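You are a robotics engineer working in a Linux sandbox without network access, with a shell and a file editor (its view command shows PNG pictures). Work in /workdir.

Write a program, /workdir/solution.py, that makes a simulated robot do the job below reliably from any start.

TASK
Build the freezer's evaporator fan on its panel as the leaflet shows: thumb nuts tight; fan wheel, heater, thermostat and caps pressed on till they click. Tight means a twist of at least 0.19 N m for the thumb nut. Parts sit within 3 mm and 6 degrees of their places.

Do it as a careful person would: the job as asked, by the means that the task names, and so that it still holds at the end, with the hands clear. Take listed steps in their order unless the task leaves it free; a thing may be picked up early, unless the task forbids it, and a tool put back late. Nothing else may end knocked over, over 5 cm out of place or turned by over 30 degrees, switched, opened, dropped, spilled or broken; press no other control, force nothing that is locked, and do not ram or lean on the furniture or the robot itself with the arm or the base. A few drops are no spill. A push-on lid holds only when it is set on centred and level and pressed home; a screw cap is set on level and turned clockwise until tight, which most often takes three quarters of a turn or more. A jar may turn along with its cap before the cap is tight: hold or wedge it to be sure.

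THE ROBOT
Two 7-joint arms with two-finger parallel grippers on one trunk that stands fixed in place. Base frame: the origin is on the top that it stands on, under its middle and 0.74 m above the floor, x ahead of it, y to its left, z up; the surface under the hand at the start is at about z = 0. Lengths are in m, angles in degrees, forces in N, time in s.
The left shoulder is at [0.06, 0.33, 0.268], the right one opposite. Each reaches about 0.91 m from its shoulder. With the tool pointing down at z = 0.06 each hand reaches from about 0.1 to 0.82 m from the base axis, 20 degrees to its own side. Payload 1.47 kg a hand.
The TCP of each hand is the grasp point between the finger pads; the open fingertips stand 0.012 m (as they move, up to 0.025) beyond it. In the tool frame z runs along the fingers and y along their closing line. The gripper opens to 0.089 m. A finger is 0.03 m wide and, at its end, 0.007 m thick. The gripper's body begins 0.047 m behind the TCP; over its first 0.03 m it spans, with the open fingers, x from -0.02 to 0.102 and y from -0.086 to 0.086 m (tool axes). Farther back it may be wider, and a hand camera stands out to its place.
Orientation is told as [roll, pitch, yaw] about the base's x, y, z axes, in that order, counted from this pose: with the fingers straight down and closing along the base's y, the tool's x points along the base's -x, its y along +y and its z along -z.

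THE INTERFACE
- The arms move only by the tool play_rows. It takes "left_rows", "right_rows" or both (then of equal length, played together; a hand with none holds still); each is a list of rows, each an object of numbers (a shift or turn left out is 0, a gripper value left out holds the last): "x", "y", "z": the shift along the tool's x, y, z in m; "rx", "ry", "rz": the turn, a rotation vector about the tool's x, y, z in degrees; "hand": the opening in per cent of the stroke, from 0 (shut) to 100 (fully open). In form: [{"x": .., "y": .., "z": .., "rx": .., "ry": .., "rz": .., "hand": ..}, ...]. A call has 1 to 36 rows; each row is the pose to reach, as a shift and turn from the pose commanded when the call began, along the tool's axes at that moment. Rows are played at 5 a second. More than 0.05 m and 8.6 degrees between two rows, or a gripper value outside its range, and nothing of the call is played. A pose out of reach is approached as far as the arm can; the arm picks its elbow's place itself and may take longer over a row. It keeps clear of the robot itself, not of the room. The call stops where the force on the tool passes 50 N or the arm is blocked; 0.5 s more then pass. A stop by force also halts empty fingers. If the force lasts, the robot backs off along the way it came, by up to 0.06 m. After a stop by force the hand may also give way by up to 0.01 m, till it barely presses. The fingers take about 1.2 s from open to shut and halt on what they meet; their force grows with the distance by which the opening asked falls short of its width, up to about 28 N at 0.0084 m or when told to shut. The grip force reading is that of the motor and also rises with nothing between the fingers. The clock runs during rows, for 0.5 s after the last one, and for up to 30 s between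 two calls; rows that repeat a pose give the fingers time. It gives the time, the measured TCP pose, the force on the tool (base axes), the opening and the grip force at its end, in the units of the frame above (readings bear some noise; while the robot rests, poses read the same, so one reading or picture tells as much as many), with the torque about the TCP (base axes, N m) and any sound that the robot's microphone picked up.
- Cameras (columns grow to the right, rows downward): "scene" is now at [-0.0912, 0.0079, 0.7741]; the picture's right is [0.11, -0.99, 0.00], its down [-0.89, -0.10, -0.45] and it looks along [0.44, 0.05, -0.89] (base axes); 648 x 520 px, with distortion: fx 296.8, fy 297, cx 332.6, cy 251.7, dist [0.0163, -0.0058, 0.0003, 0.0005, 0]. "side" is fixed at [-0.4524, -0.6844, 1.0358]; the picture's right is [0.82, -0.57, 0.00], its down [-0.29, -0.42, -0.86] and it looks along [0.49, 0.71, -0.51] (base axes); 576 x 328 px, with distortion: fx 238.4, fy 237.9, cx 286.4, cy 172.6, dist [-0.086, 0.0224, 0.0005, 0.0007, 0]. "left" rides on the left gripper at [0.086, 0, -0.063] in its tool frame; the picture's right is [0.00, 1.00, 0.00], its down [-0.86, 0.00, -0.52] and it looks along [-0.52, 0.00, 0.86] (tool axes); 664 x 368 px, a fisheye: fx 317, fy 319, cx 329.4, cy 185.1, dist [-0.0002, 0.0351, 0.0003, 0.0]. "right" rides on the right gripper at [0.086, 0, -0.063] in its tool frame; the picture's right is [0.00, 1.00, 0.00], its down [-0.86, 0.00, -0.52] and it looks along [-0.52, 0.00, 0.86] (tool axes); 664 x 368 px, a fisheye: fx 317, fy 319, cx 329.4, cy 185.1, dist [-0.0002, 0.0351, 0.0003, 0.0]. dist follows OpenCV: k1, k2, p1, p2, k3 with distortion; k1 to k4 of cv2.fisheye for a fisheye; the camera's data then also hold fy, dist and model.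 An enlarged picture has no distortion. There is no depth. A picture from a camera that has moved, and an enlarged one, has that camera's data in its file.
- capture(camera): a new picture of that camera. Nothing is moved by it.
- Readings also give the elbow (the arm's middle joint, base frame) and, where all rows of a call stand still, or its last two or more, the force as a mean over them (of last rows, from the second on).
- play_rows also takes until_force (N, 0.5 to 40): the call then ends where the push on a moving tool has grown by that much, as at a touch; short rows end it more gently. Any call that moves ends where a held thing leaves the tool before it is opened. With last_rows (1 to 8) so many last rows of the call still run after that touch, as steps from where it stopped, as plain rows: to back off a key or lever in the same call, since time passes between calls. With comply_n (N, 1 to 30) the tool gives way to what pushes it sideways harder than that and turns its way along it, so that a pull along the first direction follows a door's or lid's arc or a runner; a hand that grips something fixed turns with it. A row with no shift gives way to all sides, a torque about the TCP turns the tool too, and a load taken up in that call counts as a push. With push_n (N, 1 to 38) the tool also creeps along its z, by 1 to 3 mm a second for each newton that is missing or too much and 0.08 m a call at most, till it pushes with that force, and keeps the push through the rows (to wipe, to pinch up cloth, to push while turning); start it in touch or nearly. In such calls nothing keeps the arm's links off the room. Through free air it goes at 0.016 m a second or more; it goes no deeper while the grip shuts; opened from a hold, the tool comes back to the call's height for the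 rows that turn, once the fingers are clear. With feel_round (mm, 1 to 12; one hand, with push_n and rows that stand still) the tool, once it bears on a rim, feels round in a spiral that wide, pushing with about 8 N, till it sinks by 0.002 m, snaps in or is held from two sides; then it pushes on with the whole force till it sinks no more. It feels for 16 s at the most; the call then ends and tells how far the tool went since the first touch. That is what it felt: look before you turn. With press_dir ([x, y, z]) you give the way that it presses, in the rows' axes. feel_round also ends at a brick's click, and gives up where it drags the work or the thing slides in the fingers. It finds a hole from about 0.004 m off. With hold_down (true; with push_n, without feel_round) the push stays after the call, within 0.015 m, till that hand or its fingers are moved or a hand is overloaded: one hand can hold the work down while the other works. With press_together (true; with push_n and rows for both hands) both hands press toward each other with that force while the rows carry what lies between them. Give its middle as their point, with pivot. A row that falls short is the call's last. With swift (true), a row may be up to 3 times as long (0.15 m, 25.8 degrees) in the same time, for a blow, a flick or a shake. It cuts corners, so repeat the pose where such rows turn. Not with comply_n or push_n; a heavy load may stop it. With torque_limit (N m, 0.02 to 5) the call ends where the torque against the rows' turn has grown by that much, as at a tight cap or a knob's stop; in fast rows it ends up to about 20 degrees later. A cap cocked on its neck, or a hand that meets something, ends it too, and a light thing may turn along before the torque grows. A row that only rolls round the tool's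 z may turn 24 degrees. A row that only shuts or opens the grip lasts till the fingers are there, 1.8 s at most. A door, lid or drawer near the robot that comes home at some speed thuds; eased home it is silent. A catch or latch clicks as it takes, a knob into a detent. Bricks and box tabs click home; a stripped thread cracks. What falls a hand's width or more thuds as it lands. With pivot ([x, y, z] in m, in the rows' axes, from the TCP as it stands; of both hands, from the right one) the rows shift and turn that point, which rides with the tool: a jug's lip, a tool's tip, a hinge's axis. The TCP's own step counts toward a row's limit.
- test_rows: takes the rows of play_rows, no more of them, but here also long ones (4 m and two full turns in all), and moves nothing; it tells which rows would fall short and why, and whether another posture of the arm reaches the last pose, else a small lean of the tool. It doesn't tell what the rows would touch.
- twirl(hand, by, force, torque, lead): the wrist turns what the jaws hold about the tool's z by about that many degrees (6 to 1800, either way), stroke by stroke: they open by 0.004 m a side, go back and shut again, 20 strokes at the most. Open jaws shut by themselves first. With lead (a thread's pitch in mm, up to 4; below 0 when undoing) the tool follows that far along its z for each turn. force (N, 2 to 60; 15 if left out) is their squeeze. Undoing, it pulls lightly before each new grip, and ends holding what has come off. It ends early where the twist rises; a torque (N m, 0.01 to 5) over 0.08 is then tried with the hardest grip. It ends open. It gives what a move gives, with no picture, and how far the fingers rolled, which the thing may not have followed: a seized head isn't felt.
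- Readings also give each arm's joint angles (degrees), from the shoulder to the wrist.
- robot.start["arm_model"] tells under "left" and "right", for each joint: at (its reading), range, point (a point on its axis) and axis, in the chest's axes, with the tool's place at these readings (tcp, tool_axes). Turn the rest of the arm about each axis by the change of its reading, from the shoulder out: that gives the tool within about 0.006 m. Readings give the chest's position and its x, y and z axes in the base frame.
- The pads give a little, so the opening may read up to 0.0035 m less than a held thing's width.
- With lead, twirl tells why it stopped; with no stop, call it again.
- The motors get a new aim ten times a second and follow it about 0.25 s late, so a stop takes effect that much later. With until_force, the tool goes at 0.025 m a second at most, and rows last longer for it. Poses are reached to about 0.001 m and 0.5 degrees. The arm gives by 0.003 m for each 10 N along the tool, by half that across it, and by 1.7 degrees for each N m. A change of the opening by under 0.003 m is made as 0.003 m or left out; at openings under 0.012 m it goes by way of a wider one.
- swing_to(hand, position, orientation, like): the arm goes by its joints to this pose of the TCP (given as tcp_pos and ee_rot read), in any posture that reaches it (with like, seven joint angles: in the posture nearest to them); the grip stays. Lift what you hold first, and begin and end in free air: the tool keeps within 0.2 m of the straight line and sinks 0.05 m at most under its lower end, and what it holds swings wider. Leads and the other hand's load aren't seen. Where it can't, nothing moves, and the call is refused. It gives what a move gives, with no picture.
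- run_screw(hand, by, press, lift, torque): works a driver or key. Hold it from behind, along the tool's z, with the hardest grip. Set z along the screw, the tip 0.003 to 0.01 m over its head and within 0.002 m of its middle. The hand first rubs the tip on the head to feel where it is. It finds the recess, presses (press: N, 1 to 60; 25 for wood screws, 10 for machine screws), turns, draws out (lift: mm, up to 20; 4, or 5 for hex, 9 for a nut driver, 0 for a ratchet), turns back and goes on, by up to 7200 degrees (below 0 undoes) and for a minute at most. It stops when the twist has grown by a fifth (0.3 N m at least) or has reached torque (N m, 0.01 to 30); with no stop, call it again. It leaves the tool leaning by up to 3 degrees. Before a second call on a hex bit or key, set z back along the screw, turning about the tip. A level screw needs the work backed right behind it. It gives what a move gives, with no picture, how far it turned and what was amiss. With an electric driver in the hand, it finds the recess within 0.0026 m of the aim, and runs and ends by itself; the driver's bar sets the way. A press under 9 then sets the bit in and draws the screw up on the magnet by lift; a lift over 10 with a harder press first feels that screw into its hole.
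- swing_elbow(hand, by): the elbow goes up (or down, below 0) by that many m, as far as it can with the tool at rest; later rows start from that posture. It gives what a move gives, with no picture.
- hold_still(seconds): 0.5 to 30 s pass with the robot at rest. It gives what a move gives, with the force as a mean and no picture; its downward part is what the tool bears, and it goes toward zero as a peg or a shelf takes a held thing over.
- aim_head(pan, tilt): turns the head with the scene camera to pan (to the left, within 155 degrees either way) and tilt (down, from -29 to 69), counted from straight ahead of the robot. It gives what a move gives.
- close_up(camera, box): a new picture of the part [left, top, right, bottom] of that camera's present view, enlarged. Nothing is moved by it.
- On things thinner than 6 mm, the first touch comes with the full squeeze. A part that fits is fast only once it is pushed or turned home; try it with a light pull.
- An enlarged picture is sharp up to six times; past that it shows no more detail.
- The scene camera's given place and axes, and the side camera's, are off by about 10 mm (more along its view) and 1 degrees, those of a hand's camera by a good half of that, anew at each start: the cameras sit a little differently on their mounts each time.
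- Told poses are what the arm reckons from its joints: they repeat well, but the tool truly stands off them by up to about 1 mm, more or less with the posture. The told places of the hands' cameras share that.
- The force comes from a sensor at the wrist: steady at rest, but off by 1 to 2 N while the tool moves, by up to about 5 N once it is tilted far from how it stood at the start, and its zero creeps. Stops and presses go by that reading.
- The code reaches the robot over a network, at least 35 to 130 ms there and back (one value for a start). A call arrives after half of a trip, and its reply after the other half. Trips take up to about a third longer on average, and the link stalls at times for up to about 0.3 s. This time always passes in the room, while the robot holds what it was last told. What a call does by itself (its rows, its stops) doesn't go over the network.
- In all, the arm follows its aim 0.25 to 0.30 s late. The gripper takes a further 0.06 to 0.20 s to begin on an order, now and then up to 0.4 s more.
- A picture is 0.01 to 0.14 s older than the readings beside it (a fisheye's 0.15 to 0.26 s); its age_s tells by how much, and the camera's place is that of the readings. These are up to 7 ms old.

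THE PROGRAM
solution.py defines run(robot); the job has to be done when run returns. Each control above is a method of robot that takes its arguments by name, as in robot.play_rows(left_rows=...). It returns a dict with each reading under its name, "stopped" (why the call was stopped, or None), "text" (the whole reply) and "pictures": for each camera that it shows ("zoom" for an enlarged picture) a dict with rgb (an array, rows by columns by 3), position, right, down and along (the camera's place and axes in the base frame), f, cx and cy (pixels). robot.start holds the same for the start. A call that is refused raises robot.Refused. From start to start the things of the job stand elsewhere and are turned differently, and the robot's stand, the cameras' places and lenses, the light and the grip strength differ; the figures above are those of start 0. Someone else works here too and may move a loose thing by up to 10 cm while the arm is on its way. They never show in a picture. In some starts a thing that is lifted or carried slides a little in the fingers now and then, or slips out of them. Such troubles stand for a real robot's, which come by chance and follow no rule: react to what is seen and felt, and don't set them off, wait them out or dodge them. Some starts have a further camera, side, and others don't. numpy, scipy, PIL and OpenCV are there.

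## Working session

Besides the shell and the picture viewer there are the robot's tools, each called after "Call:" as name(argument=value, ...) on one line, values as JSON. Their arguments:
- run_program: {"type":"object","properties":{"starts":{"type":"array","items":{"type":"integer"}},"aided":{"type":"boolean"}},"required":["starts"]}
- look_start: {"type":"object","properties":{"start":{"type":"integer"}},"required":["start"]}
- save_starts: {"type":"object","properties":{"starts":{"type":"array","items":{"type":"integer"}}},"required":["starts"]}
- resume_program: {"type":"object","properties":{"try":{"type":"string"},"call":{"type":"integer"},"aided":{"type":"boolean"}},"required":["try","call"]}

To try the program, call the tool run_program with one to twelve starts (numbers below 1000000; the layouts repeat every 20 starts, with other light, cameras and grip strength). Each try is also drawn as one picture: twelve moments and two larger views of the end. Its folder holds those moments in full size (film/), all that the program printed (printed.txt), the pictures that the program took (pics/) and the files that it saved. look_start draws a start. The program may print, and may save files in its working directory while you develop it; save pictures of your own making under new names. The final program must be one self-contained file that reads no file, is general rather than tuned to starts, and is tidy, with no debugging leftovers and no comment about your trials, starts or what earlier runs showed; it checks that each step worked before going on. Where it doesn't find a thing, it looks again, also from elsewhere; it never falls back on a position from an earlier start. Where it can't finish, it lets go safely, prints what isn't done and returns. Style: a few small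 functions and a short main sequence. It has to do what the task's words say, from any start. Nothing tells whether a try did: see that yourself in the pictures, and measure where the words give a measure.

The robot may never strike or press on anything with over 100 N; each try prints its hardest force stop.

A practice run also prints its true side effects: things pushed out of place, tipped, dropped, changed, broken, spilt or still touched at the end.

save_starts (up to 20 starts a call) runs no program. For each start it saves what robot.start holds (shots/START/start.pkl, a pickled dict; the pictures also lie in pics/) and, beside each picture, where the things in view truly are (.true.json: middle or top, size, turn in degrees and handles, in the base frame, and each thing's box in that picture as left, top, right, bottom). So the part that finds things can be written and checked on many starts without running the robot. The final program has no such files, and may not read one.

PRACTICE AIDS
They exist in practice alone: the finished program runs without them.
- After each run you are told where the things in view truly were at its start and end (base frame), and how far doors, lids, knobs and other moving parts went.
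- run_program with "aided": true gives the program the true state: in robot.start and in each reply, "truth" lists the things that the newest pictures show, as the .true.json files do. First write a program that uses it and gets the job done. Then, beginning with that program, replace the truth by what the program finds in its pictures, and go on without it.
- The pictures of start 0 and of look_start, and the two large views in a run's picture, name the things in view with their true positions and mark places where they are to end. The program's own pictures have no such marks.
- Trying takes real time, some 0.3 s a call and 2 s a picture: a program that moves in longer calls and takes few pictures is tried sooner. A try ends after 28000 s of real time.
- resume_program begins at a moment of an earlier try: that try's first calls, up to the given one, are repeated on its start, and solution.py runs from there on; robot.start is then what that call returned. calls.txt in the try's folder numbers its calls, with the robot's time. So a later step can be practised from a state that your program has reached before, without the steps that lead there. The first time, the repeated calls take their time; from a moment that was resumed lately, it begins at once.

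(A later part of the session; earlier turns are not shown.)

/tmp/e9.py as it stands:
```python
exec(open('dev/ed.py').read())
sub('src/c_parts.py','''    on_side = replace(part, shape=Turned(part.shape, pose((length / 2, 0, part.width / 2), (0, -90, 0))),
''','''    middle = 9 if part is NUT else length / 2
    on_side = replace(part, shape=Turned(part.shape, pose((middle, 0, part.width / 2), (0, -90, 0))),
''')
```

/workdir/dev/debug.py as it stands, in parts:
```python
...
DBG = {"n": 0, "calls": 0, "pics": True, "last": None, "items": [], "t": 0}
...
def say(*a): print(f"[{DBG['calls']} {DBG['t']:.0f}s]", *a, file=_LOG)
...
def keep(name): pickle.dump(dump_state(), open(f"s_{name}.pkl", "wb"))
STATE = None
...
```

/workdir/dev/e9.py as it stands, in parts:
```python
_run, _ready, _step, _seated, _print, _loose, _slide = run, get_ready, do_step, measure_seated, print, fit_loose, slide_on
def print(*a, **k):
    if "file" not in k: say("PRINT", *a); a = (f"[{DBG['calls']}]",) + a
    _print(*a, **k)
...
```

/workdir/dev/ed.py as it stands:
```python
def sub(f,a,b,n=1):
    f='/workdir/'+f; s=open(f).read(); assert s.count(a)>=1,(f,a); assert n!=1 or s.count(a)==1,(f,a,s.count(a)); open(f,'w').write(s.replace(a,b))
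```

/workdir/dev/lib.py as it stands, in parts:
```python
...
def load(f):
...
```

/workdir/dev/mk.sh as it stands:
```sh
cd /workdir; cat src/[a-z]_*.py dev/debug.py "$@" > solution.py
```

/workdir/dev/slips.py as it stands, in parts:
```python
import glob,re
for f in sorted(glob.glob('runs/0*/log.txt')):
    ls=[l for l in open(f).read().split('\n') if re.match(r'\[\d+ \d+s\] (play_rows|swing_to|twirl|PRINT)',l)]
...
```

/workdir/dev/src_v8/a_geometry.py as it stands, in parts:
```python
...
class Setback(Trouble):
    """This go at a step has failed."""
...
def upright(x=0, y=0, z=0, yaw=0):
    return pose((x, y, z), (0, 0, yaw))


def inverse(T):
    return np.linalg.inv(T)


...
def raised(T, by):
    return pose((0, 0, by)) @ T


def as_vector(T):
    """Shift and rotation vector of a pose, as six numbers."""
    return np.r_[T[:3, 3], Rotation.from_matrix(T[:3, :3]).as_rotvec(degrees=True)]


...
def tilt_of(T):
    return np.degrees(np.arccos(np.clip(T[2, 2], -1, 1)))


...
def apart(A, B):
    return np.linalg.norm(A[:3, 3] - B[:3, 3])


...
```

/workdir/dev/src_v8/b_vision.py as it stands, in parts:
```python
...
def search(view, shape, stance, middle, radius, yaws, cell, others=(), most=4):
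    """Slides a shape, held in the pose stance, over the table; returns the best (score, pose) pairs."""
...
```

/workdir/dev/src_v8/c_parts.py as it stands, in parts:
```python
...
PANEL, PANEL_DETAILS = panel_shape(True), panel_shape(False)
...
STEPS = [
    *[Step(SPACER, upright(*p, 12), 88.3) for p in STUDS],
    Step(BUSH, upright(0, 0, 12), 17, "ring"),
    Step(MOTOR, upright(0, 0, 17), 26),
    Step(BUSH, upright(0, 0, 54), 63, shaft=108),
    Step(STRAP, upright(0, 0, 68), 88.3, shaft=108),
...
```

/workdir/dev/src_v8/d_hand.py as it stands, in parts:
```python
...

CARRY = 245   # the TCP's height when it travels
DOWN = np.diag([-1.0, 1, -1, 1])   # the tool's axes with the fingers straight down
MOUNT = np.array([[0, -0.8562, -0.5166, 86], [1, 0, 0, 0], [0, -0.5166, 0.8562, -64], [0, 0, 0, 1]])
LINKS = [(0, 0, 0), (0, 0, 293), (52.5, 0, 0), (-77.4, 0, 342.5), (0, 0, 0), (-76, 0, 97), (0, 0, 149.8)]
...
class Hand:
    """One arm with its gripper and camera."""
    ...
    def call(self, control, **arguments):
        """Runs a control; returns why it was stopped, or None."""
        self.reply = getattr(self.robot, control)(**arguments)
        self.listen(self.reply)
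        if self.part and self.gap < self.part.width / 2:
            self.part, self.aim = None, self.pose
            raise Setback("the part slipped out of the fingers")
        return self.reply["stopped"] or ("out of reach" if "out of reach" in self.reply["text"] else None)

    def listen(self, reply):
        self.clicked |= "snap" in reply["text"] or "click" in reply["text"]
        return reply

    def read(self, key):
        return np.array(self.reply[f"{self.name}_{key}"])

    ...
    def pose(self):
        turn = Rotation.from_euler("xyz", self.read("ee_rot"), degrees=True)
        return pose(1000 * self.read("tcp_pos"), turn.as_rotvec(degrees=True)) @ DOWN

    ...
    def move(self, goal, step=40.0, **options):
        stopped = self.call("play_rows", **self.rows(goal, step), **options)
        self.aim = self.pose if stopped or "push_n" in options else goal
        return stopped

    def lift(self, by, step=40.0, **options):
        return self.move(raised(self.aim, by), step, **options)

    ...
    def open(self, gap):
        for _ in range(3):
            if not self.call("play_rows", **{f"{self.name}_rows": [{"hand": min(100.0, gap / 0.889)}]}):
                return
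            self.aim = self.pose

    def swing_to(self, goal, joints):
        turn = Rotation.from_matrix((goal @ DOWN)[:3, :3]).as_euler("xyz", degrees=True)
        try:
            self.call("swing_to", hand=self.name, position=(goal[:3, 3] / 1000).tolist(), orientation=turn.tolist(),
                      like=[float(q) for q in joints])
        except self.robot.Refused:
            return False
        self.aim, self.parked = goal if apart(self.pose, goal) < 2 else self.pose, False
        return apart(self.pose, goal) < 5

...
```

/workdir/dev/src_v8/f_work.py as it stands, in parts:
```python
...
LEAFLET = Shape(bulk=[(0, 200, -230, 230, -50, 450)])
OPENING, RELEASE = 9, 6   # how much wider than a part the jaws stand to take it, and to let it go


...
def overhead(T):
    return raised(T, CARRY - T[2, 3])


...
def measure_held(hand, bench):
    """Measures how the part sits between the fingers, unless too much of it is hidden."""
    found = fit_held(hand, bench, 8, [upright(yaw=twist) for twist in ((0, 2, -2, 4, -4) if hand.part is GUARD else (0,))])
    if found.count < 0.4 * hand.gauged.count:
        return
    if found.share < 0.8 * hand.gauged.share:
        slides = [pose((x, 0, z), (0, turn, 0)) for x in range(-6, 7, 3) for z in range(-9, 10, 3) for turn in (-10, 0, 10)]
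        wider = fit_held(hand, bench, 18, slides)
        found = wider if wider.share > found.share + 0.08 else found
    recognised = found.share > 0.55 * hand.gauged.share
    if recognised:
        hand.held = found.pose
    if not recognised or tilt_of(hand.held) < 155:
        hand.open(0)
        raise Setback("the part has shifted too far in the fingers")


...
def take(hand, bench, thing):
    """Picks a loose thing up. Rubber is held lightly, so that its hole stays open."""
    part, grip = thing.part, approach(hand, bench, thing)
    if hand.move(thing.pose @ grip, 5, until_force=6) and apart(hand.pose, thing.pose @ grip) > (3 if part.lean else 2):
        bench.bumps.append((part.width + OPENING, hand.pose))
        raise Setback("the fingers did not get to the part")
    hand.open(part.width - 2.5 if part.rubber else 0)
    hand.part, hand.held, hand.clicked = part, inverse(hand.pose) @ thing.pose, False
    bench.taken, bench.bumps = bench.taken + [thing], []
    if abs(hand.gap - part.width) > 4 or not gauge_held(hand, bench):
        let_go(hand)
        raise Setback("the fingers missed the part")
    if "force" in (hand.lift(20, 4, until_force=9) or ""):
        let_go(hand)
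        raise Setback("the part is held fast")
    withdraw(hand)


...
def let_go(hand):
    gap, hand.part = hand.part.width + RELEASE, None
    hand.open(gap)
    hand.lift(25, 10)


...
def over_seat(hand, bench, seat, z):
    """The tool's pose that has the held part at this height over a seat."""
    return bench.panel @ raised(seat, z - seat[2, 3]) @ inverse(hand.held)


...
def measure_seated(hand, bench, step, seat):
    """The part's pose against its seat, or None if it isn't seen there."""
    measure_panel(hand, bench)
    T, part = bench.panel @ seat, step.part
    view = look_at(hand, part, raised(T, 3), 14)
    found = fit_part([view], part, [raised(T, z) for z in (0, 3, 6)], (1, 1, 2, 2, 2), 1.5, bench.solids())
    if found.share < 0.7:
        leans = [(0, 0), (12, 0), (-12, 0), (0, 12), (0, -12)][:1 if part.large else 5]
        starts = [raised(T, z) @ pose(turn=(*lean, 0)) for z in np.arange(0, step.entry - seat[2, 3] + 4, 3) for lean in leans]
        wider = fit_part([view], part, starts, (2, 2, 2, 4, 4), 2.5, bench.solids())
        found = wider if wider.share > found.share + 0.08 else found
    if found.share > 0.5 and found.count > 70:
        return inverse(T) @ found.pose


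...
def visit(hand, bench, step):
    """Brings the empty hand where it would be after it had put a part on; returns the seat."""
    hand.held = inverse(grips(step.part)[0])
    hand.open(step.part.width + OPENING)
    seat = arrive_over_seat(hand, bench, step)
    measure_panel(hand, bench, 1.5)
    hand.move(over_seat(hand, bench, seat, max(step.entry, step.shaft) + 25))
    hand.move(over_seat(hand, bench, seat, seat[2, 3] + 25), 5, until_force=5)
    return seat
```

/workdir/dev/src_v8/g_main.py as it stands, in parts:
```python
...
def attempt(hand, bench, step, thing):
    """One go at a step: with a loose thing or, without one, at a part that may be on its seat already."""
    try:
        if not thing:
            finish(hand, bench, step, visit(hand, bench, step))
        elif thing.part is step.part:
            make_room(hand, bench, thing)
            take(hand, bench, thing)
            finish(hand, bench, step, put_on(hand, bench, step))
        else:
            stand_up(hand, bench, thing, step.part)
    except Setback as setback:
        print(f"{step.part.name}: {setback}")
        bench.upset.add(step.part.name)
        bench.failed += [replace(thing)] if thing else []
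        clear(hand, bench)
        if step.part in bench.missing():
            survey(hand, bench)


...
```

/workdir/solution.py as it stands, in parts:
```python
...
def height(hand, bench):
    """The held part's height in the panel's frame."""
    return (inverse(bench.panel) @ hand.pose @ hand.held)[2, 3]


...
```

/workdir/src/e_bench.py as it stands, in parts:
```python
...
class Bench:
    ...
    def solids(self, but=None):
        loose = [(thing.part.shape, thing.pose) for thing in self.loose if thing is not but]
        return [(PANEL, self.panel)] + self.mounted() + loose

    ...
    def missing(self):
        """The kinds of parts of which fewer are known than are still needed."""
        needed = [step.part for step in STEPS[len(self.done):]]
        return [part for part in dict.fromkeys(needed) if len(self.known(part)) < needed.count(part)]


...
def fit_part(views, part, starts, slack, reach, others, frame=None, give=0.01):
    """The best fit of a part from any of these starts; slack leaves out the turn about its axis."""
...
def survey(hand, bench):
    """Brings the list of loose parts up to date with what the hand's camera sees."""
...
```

View /workdir/viz/a.png

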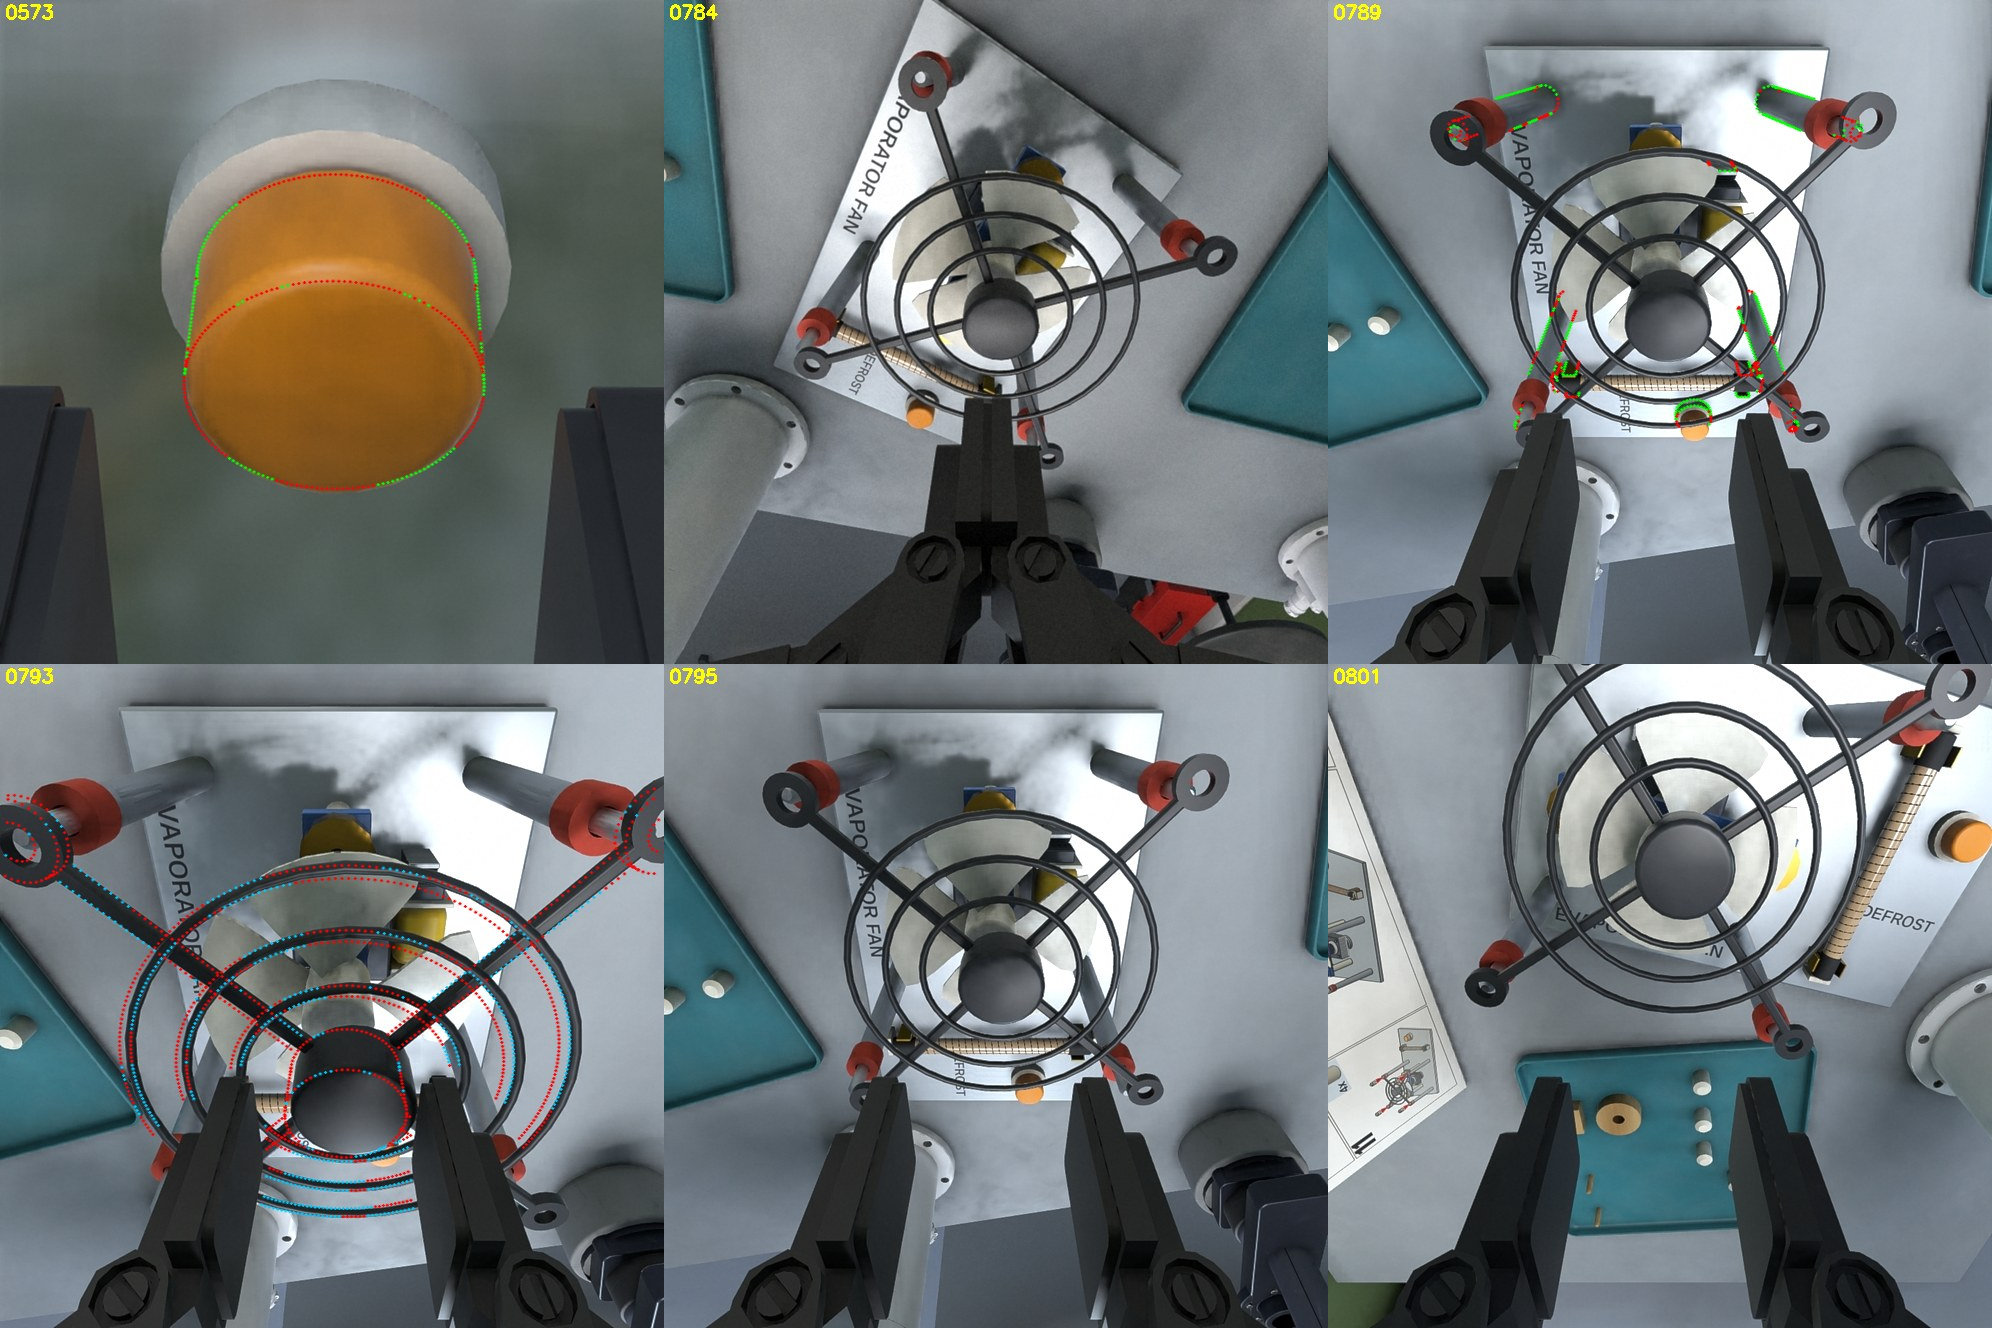

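```bash
cd /workdir && for f in runs/03[246]*/log.txt runs/04*/log.txt; do grep -H -A1 -E "held thing" $f | sed 's/  */ /g; s/runs\///; s/\/log.txt//' | cut -c1-190; done | grep -v '^--' | head -70; python3 - <<'E'
import glob,re,numpy as np
for f in sorted(glob.glob('/workdir/runs/0[234]*/log.txt')):
    P=[(int(m[1]),np.array(m[3].split(),float)) for m in (re.match(r'\[(\d+) \d+s\]\s+fit PANEL_DETAILS ([\d.]+)/\d+ \[(.*?)\]',l) for l in open(f)) if m and float(m[2])>.55]
    for (a,p),(b,q) in zip(P,P[1:]):
        if np.hypot(*(p-q)[:2])>5: print(f.split('/')[-2],a,b,(q-p)[:2].round())
E
```

```text
034_start20:[171 302s] play_rows left [379.5 372.9 34.8] [-0.1, -0.1, -104.9] F [-0.2, -0.2, -0.1] gap 21.6 stopped in row 1 (left hand): the held thing left the tool
034_start20-[172 302s] play_rows left [379.6 372.9 34.9] [-0.1, -0.1, -104.9] F [-0.3, 0.1, 0.1] gap 22.0 
034_start23:[530 1099s] play_rows right {'until_force': 9} [ 250.4 -378.2 34.2] [-0.1, 0.0, 90.0] F [-0.7, -0.1, 0.0] gap 14.5 stopped in row 1 (right hand): the held thing left the tool
034_start23-[531 1102s] play_rows right [ 250.1 -378. 244.9] [-0.2, 0.0, 89.9] F [-1.2, -0.2, 0.2] gap 14.5 
034_start26:[539 1148s] play_rows right [ 347.2 -320.2 30.7] [-0.2, -0.1, -120.1] F [-0.5, 0.2, -0.1] gap 22.3 stopped in row 1 (right hand): the held thing left the tool
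034_start26-[540 1149s] play_rows right [ 347.2 -320.2 30.7] [-0.2, -0.1, -120.1] F [-0.4, 0.3, 0.1] gap 18.0 
034_start32:[548 1136s] play_rows right [ 298.2 -380. 244.7] [-0.3, -0.1, 90.0] F [0.8, 0.4, 0.6] gap 13.6 heard: thud stopped in row 6 (right hand): the held thing left the tool
034_start32-[549 1139s] swing_to right [360. 27.7 244.3] [-0.2, -0.5, 172.8] F [0.6, 0.4, 0.5] gap 13.6 [ 69 -1 -20 115 0 66 57]
034_start32:[595 1220s] play_rows right {'until_force': 9} [ 298.4 -380.3 33.2] [-0.1, -0.2, 90.0] F [0.4, 0.5, 0.2] gap 14.4 stopped in row 1 (right hand): the held thing left the tool
034_start32-[596 1222s] play_rows right [ 298. -380. 245.4] [-0.2, -0.2, 90.0] F [0.4, 0.3, 0.1] gap 14.4 
034_start34:[569 1168s] play_rows right {'until_force': 6} [231.1 7.6 168.2] [0.0, -0.2, -31.3] F [0.4, 0.0, 0.0] gap 14.4 stopped in row 7 (right hand): the held thing left the tool
034_start34-[570 1168s] fit grommet 0.92/212 [239.76 2.41 141.7 -0.46 1.05 58.7 ] d [-0.07 -0.03 0.3 -0.78 0.76 -0. ]
036_start37:[506 1092s] play_rows right [ 280.8 -277.8 31.3] [0.0, -0.1, 105.0] F [0.2, -0.8, 1.8] gap 13.6 stopped in row 1 (right hand): the held thing left the tool
036_start37-[507 1093s] play_rows right [ 280.8 -277.9 31.3] [0.0, -0.1, 105.0] F [0.2, -0.7, 1.8] gap 13.6 
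036_start38:[462 1026s] play_rows right {'until_force': 6} [372.6 31.8 147. ] [-0.2, 0.3, -168.3] F [0.6, -0.7, 0.4] gap 14.4 stopped in row 9 (right hand): the held thing left the tool
036_start38-[463 1026s] fit grommet 0.32/275 [374.77 32.09 120.68 0.36 -0.97 41.7 ] d [ 1.81 0.12 0.27 0.38 -0.51 -0. ]
036_start41:[295 667s] play_rows left [316.5 442.5 234.1] [0.2, 0.0, -89.9] F [-0.3, -0.5, -0.1] gap 0.0 stopped in row 5 (left hand): the held thing left the tool
036_start41-[295 667s] PRINT thumb nut: the part slipped out of the fingers
036_start43:[582 1199s] play_rows right {'until_force': 9} [ 188.3 -296.4 33.3] [-0.1, -0.1, -180.0] F [0.1, -0.7, 1.3] gap 14.3 stopped in row 1 (right hand): the held thing left the tool
036_start43-[583 1201s] play_rows right [ 188.1 -296.3 245.3] [0.0, 0.0, -180.0] F [0.2, -0.8, 0.9] gap 14.3 
036_start44:[486 1077s] play_rows right [ 270. -340.8 31.3] [0.2, -0.1, -15.1] F [0.1, -0.4, 0.5] gap 18.7 stopped in row 1 (right hand): the held thing left the tool
036_start44-[487 1078s] play_rows right [ 270. -340.8 31.2] [0.2, -0.1, -15.1] F [0.1, -0.1, 0.7] gap 14.7 
036_start45:[581 1218s] play_rows right {'until_force': 9} [ 270.6 -341.2 31.7] [-0.1, 0.1, 30.2] F [1.3, -0.5, -1.3] gap 11.5 stopped in row 1 (right hand): the held thing left the tool
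036_start45-[582 1220s] play_rows right [ 270.3 -340.8 244.9] [-0.1, 0.1, 30.2] F [1.4, -0.6, -0.9] gap 11.5 
040_start60:[582 1211s] play_rows right [ 426.4 -240.1 244.1] [-0.1, 0.1, -179.8] F [0.4, 0.2, -0.2] gap 0.0 heard: thud stopped in row 6 (right hand): the held thing left the tool
040_start60-[582 1211s] PRINT guard: the part slipped out of the fingers
040_start63:[234 404s] play_rows left [254. 421.8 205.7] [0.1, -0.1, -74.9] F [-0.3, -0.3, 0.1] gap 0.0 stopped in row 5 (left hand): the held thing left the tool
040_start63-[234 404s] PRINT thumb nut: the part slipped out of the fingers
040_start63:[553 1237s] play_rows right [ 250.4 -378. 32. ] [-0.1, -0.2, 89.8] F [-1.8, -0.1, 0.9] gap 14.9 stopped in row 1 (right hand): the held thing left the tool
040_start63-[554 1238s] play_rows right [ 250.4 -378. 32. ] [-0.1, -0.2, 89.8] F [-1.7, -0.1, 0.8] gap 14.9 
040_start66:[446 1044s] play_rows right {'until_force': 6} [460.6 44.7 169.1] [0.3, -0.5, -132.5] F [0.0, 0.2, 2.5] gap 14.0 stopped in row 8 (right hand): the held thing left the tool
040_start66-[447 1044s] fit grommet 0.33/322 [460.77 44.55 141.98 -0.29 1.14 62.5 ] d [ 0.16 0.2 -0.53 -0.51 0.77 -0.01]
040_start66:[531 1166s] play_rows right [ 346.9 -320.8 30.8] [0.1, 0.0, -120.0] F [-0.7, -0.5, 1.1] gap 14.7 stopped in row 1 (right hand): the held thing left the tool
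040_start66-[532 1166s] play_rows right [ 346.9 -320.8 30.8] [0.1, 0.0, -120.0] F [-0.6, -0.7, 1.0] gap 14.7 
040_start67:[319 721s] play_rows left [210. 428.9 186.2] [0.2, -0.1, 0.3] F [-0.2, -0.4, -0.5] gap 0.0 stopped in row 4 (left hand): the held thing left the tool
040_start67-[319 721s] PRINT thumb nut: the part slipped out of the fingers
040_start67:[542 1235s] play_rows right [ 401.7 -335.3 31.1] [0.0, -0.2, 164.9] F [-0.2, 0.7, -0.1] gap 15.8 stopped in row 1 (right hand): the held thing left the tool
040_start67-[543 1236s] play_rows right [ 401.7 -335.4 31. ] [0.0, -0.2, 164.9] F [0.0, 0.6, -0.4] gap 14.5 
040_start68:[368 911s] play_rows right {'until_force': 6} [386.5 -91.5 60. ] [0.3, 0.4, 134.8] F [0.1, 0.5, 0.2] gap 0.0 stopped in row 4 (right hand): the held thing left the tool
040_start68-[368 911s] PRINT thermostat: the part slipped out of the fingers
042_start72:[475 1057s] play_rows right [ 248.2 -288.5 30.8] [0.0, 0.0, 0.1] F [-0.1, -0.4, 0.2] gap 20.8 stopped in row 1 (right hand): the held thing left the tool
042_start72-[476 1058s] play_rows right [ 248.2 -288.5 30.8] [0.0, 0.0, 0.1] F [-0.1, -0.5, 0.3] gap 14.8 
042_start76:[48 126s] play_rows left {'until_force': 6} [415.1 40.5 105.7] [0.1, -0.3, 143.5] F [-0.1, -0.1, 0.5] gap 5.7 stopped in row 16 (left hand): the held thing left the tool
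042_start76-[48 126s] PRINT spacer: the part slipped out of the fingers
042_start76:[49 127s] play_rows left [415. 40.1 246.1] [0.1, -0.1, 143.4] F [-0.3, 0.2, 0.2] gap 0.0 stopped in row 5 (left hand): the held thing left the tool
042_start76-[50 127s] SEEN spacer lean 0 period 0 0.73@[464. 46. 4.] 0.67@[360. -27. 11.] 0.68@[351. 100. 11.]
042_start79:[80 184s] play_rows left [282.8 163.3 104.3] [0.2, -0.5, 88.5] F [0.2, 0.2, -0.9] gap 5.6 stopped in row 10 (left hand): the held thing left the tool
042_start79-[80 184s] PRINT spacer: the part slipped out of the fingers
042_start79:[81 185s] play_rows left [283.3 162.9 219.4] [0.1, -0.4, 88.5] F [0.1, 0.0, -1.1] gap 0.0 stopped in row 4 (left hand): the held thing left the tool
042_start79-[82 186s] play_rows left [291.3 163. 244.7] [0.2, -0.5, 88.5] F [0.4, -0.3, -0.6] gap 0.0 
042_start79:[246 449s] play_rows left [273.3 547.9 205.4] [0.1, 0.3, -90.0] F [0.1, -0.1, -0.1] gap 0.0 stopped in row 5 (left hand): the held thing left the tool
042_start79-[246 449s] PRINT thumb nut: the part slipped out of the fingers
042_start79:[783 1564s] swing_to right [320.4 160.1 246.4] [-0.3, -0.1, -164.2] F [0.0, 1.2, -0.5] gap 0.0 [60 16 3 94 0 70 46] stopped (right hand): the held thing left the tool
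042_start79-[783 1564s] PRINT guard: the part slipped out of the fingers
042_start76 45 65 [50.  4.]
042_start79 75 96 [-9.  7.]
```

```bash
cd /workdir && cat > /tmp/p1.py <<'E'
exec(open('dev/ed.py').read())
sub('src/d_hand.py','''CARRY = 245   # the TCP's height when it travels
''','''CARRY = 245   # the TCP's height when it travels
OPENING, RELEASE = 9, 6   # how much wider than a part the jaws stand to take it, and to let it go
''')
sub('src/f_work.py','''OPENING, RELEASE = 9, 6   # how much wider than a part the jaws stand to take it, and to let it go
''','')
sub('src/d_hand.py','''        self.reply = getattr(self.robot, control)(**arguments)
        self.listen(self.reply)
        if self.part and self.gap < self.part.width / 2:
            self.part, self.aim = None, self.pose
            raise Setback("the part slipped out of the fingers")
''','''        self.reply = self.listen(getattr(self.robot, control)(**arguments))
        if self.part and self.gap < self.part.width / 2:
            self.aim = self.pose
            self.release()   # the fingers may have shut on a stud
            raise Setback("the part slipped out of the fingers")
''')
sub('src/d_hand.py','''        self.aim = self.pose if stopped or "push_n" in options else goal
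        return stopped
''','''        self.aim = self.pose if stopped or "push_n" in options else goal
        if self.part and self.part.rubber and "left the tool" in (stopped or ""):   # a light grip is often taken for none
            return self.move(goal, step, **options)
        return stopped
''')
sub('src/d_hand.py','''    def swing_to(self, goal, joints):
''','''    def grip(self, part):
        """Shuts the fingers on a part. Rubber is held lightly, so that its hole stays open."""
        self.open(part.width - 2.5 if part.rubber else 0)

    def release(self):
        part, self.part = self.part, None
        self.open(part.width + RELEASE)

    def swing_to(self, goal, joints):
''')
sub('src/f_work.py','''    gap, hand.part = hand.part.width + RELEASE, None
    hand.open(gap)
    hand.lift(25, 10)
''','''    hand.release()
    hand.lift(25, 10)
''')
sub('src/f_work.py','''    """Picks a loose thing up. Rubber is held lightly, so that its hole stays open."""
''','''    """Picks a loose thing up."""
''')
sub('src/f_work.py','''    hand.open(part.width - 2.5 if part.rubber else 0)
    hand.part, hand.held''','''    hand.grip(part)
    hand.part, hand.held''')
sub('src/f_work.py','''        hand.open(0)
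        raise Setback("the part has shifted too far in the fingers")
''','''        hand.open(0)   # shows whether it is still there
        hand.grip(hand.part)
        raise Setback("the part has shifted too far in the fingers")
''')
sub('src/f_work.py','''    hand.move(over_seat(hand, bench, seat, max(step.entry, step.shaft) + 25))
    hand.move(over_seat(hand, bench, seat, seat[2, 3] + 25), 5, until_force=5)
''','''    if hand.move(over_seat(hand, bench, seat, seat[2, 3] + 25), 5, until_force=5):
        hand.lift(10)
''')
sub('src/g_main.py','''        if step.part in bench.missing():
            survey(hand, bench)
''','''        lost_over_seat = thing and apart(hand.pose, overhead(bench.panel @ step.seat)) < 60   # the seat is visited first
        if step.part in bench.missing() and not lost_over_seat:
            survey(hand, bench)
''')
E
python3 /tmp/p1.py && cat > /tmp/t1.py <<'E'
exec(open('dev/lib.py').read())
import re,sys
def cases(runs):
    for f in sorted(sum((glob.glob(f'/workdir/runs/{r}*/log.txt') for r in runs),[])):
        ls=open(f).read().split('\n'); k=None
        for i,l in enumerate(ls):
            m=re.search(r'===== (\d+)',l)
            if m: k=int(m[1])
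            m=re.match(r'\[(\d+) \d+s\] SEATED ([a-z ]+) \[(.*?)\]',l)
            if m:
                off=np.array(m[3].split(),float); yield os.path.dirname(f)+f'/v{int(m[1]):04d}.pkl',k,off,[x for x in ls[i-3:i] if x.startswith(f'[{m[1]} ') and 'fit' in x]
out=[]
for f,k,off,fits in cases(['040','042','036']):
    if np.hypot(*off[3:5])>2.0 or off[2]>1.3 and STEPS[k].hold!='thread': out.append((f,k,off,fits))
print(len(out))
for f,k,off,fits in out:
    if STEPS[k].hold=='thread' and off[2]>3: continue
    v=load(f); step=STEPS[k]; part=step.part
    x=np.array(re.search(r'\d \[(.*?)\] d',fits[0])[1].split(),float); P=pose(x[:3],x[3:])
    seat=max((step.seat@upright(yaw=t) for t in range(0,360,part.period or 10)),key=lambda s:(inverse(v.bench.panel@s)@P)[0,0])
    T=v.bench.panel@seat; r=[]
    for sl in (0.05,0.3,2):
        g=fit_part([v],part,[raised(T,z) for z in (0,3,6)],(1,1,2,sl,sl),1.5,v.bench.solids()); o=inverse(T)@g.pose
        r.append(f'{g.share:.2f} z{o[2,3]:.1f} t{tilt_of(o):.1f}')
    print(f[14:-4],part.name,off[2],round(np.hypot(*off[3:5]),1),'|',' | '.join(r))
E
python3 /tmp/t1.py
```

```text
3
036_start45/v0216 strap 1.74 2.7 | 0.89 z0.5 t0.0 | 0.90 z0.5 t0.2 | 0.80 z1.8 t2.7
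040_start61/v0218 strap 1.94 4.1 | 0.91 z0.1 t0.0 | 0.92 z0.3 t0.3 | 0.79 z2.0 t4.1
042_start79/v0573 thermostat 0.84 6.3 | 0.94 z-0.1 t0.0 | 0.94 z-0.0 t0.5 | 0.78 z0.6 t6.8
```

```bash
cd /workdir && cat > /tmp/p2.py <<'E'
exec(open('dev/ed.py').read())
sub('src/f_work.py','''(1, 1, 2, 2, 2), 1.5, bench.solids())
    if found.share < 0.7:
''','''(1, 1, 2, 0.3, 0.3), 1.5, bench.solids())
    if found.share < 0.8:
''')
sub('src/f_work.py','''        found = wider if wider.share > found.share + 0.08 else found
    if found.share > 0.5 and''','''        found = wider if wider.share > found.share + 0.06 else found
    if found.share > 0.5 and''')
E
python3 /tmp/p2.py && cat > /tmp/t2.py <<'E'
exec(open('dev/lib.py').read())
import re,sys,types
src=open('/tmp/t1.py').read(); exec(src[src.index('def cases'):src.index('out=[]')])
measure_panel=lambda *a:None
_fp=fit_part
def fit_part(*a,**k):
    g=_fp(*a,**k); SH.append(round(g.share,2)); return g
n=0; import collections; S=collections.defaultdict(list)
for f,k,off,fits in cases(sys.argv[1:]):
    v=load(f); step=STEPS[k]; part=step.part; look_at=lambda *a:v
    x=np.array(re.search(r'\d \[(.*?)\] d',fits[0])[1].split(),float); P=pose(x[:3],x[3:])
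    seat=max((step.seat@upright(yaw=t) for t in range(0,360,part.period or 10)),key=lambda s:(inverse(v.bench.panel@s)@P)[0,0])
    SH=[]; o=measure_seated(None,v.bench,step,seat); n+=1; S[part.name].append(SH[0])
    if o is None or abs(o[2,3]-off[2])>0.8 or tilt_of(o)>2: print(f[14:-4],part.name,off,'->',None if o is None else as_vector(o),SH)
print(n,{k:(min(s),float(np.median(s))) for k,s in S.items()})
E
(python3 /tmp/t2.py 040 > /tmp/o1 &  python3 /tmp/t2.py 036 042 > /tmp/o2; wait); cat /tmp/o1 /tmp/o2
```

```text
040_start61/v0218 strap [-1.64  0.24  1.94  4.03  0.88  0.3 ] -> [ 0.25 -0.29  0.32 -0.   -0.25  0.32] [0.92]
040_start63/v0457 heater [ 0.07 -0.89  0.81 -0.68  0.    0.17] -> [ 0.05 -0.46 -0.03 -0.17 -0.    0.14] [0.74, 0.73]
040_start68/v0417 heater [ 0.04 -0.86  0.83 -0.76  0.    0.31] -> [ 0.04 -0.51  0.02 -0.21 -0.    0.32] [0.79, 0.76]
362 {'spacer': (0.86, 0.965), 'bush': (0.82, 0.95), 'motor': (0.66, 0.715), 'strap': (0.87, 0.93), 'thumb nut': (0.92, 0.98), 'fan wheel': (0.69, 0.76), 'thermostat': (0.89, 0.95), 'heater': (0.71, 0.74), 'grommet': (0.92, 0.97), 'guard': (0.72, 0.76), 'cap': (0.79, 0.905)}
036_start45/v0216 strap [-2.13 -0.7   1.74 -2.72  0.23  0.24] -> [ 0.2  -0.26  0.54  0.05 -0.15  0.21] [0.9]
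042_start79/v0573 thermostat [ 0.27 -1.41  0.84 -6.16 -1.16 -0.06] -> [-0.01  0.32 -0.02 -0.42 -0.32 -0.  ] [0.94]
429 {'spacer': (0.84, 0.96), 'bush': (0.83, 0.96), 'motor': (0.69, 0.71), 'strap': (0.88, 0.91), 'thumb nut': (0.88, 0.98), 'fan wheel': (0.7, 0.76), 'thermostat': (0.9, 0.94), 'heater': (0.69, 0.75), 'grommet': (0.9, 0.97), 'guard': (0.71, 0.77), 'cap': (0.81, 0.9)}
```

```bash
cd /workdir && cat > dev/e11.py <<'E'

# practice only: lets parts fall at random moments of the carry
RNG = np.random.default_rng()
DROPS = {}
def plan_drops():
    ks = [k for k in range(20) if RNG.random() < CHANCE.get(STEPS[k].part.name, SMALL)]
    DROPS.update({k: str(RNG.choice(["path", "over", "high", "low"], p=MOMENTS)) for k in ks}); _print("DROPS", DROPS); say("DROPS", DROPS)
CHANCE, SMALL, MOMENTS = {"motor": .2, "strap": .25, "fan wheel": .3, "heater": .3, "guard": 1}, .1, [.45, .25, .2, .1]
def let_fall(hand, bench, when):
    k = len(bench.done)
    if DROPS.get(k) != when: return
    del DROPS[k]; part, hand.part = hand.part, None; bench.upset.add(part.name)
    say("DROP", k, part.name, when, as_vector(inverse(bench.panel) @ hand.pose @ hand.held)); hand.open(part.width + 3)
    hand.robot.hold_still(seconds=0.5); hand.part = part; hand.grip(part); keep(f"{k}d")
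_arr, _mh = arrive_over_seat, measure_held
def arrive_over_seat(hand, bench, step):
    start = hand.pose; seat = _arr(hand, bench, step)
    if hand.part:
        if DROPS.get(len(bench.done)) == "path":
            T = hand.aim.copy(); f = RNG.uniform(0.05, 0.55); T[:2, 3] += f * (start - T)[:2, 3]; back = hand.aim; hand.move(T)
            let_fall(hand, bench, "path"); hand.move(back)
        let_fall(hand, bench, "over")
    return seat
def measure_held(hand, bench):
    step = STEPS[len(bench.done)]; above = height(hand, bench) - max(step.entry, step.shaft)
    if hand.part is step.part and above < 35: let_fall(hand, bench, "high" if above > 15 else "low")
    return _mh(hand, bench)
_ready2 = get_ready
def get_ready(hands, bench):
    _ready2(hands, bench)
    if not STATE or REPLAN: plan_drops()
REPLAN = False
E
sed -n 88,110p dev/debug.py; sh dev/mk.sh dev/e9.py dev/e11.py; python3 -c "exec(open('solution.py').read().replace('open(\"log.txt\"','open(\"/tmp/log.txt\"'))"
```

```text
            h = a.get("hand") or ("left" if "left_rows" in a else "right")
            extra = [l.split("; the commanded")[0].replace("the force on the tool changed by as much as was asked", "TOUCH") for l in r["text"].split("\n") if not re.match(r"(time|left_|right_|chest|head|left joints|right joints)", l)]
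            if k == "test_rows":
                if "short" in r["text"]: say("test", r["text"][:200])
            elif k not in ("close_up", "capture") and (DBG.get("moves", True) or extra):
                say(k, h, {x: y for x, y in a.items() if "rows" not in x and x not in ("like", "hand", "position", "orientation")} or "", np.array(r[h + "_tcp_pos"]) * 1000, r[h + "_ee_rot"], "F", r[h + "_contact_force"], "gap", round(r[h + "_finger_gap"] * 1000, 1),
                    np.round(r[h + "_joint angles"]).astype(int) if k == "swing_to" else "", *extra)
            return r
        return g
```

```bash
cd /workdir && cat >> dev/e11.py <<'E'
_listen, _survey = Hand.listen, survey
def listen(self, reply):
    if reply.get("truth"): DBG["truth"] = reply["truth"]
    return _listen(self, reply)
Hand.listen = listen
def survey(hand, bench):
    _survey(hand, bench); k = len(bench.done)
    if k < 20 and STEPS[k].part.name in bench.upset:
        say("TRUTH", [{a: b for a, b in t.items() if a in ("middle", "turn", "turned", "size", "yaw")} for t in DBG.get("truth", []) if STEPS[k].part.name.split()[-1] in str(t.get("name", ""))])
E
head -c 600 shots/0/pics/*scene.true.json 2>/dev/null || ls shots | head; sh dev/mk.sh dev/e9.py dev/e11.py
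```

```text
{"time_s": 0.0, "things": [{"name": "fan panel", "centre": [0.262, 0.03, 0.073], "size": [0.29, 0.19, 0.145], "yaw": 167.0, "tilt": 0, "foot_top_z": [0.0, 0.145], "box": [285, 198, 382, 326]}, {"name": "motor bush", "centre": [0.341, 0.46, 0.011], "size": [0.024, 0.024, 0.014], "yaw": -89.0, "tilt": 0, "foot_top_z": [0.004, 0.018]}, {"name": "motor bush", "centre": [0.343, 0.402, 0.011], "size": [0.024, 0.024, 0.014], "yaw": -89.0, "tilt": 0, "foot_top_z": [0.004, 0.018]}, {"name": "fan motor", "centre": [0.379, 0.318, 0.053], "size": [0.048, 0.072, 0.091], "yaw": -89.0, "tilt": 0, "foot_top_z
```

```bash
cd /workdir && python3 - <<'E'
exec(open('dev/ed.py').read())
sub('dev/e11.py','''    if reply.get("truth"): DBG["truth"] = reply["truth"]
''','''    t = reply.get("truth")
    if t: DBG["truth"] = t["things"] if isinstance(t, dict) else t
''')
sub('dev/e11.py','("middle", "turn", "turned", "size", "yaw")','("centre", "yaw", "tilt")')
E
sh dev/mk.sh dev/e9.py dev/e11.py
```

```text
(no output)
```

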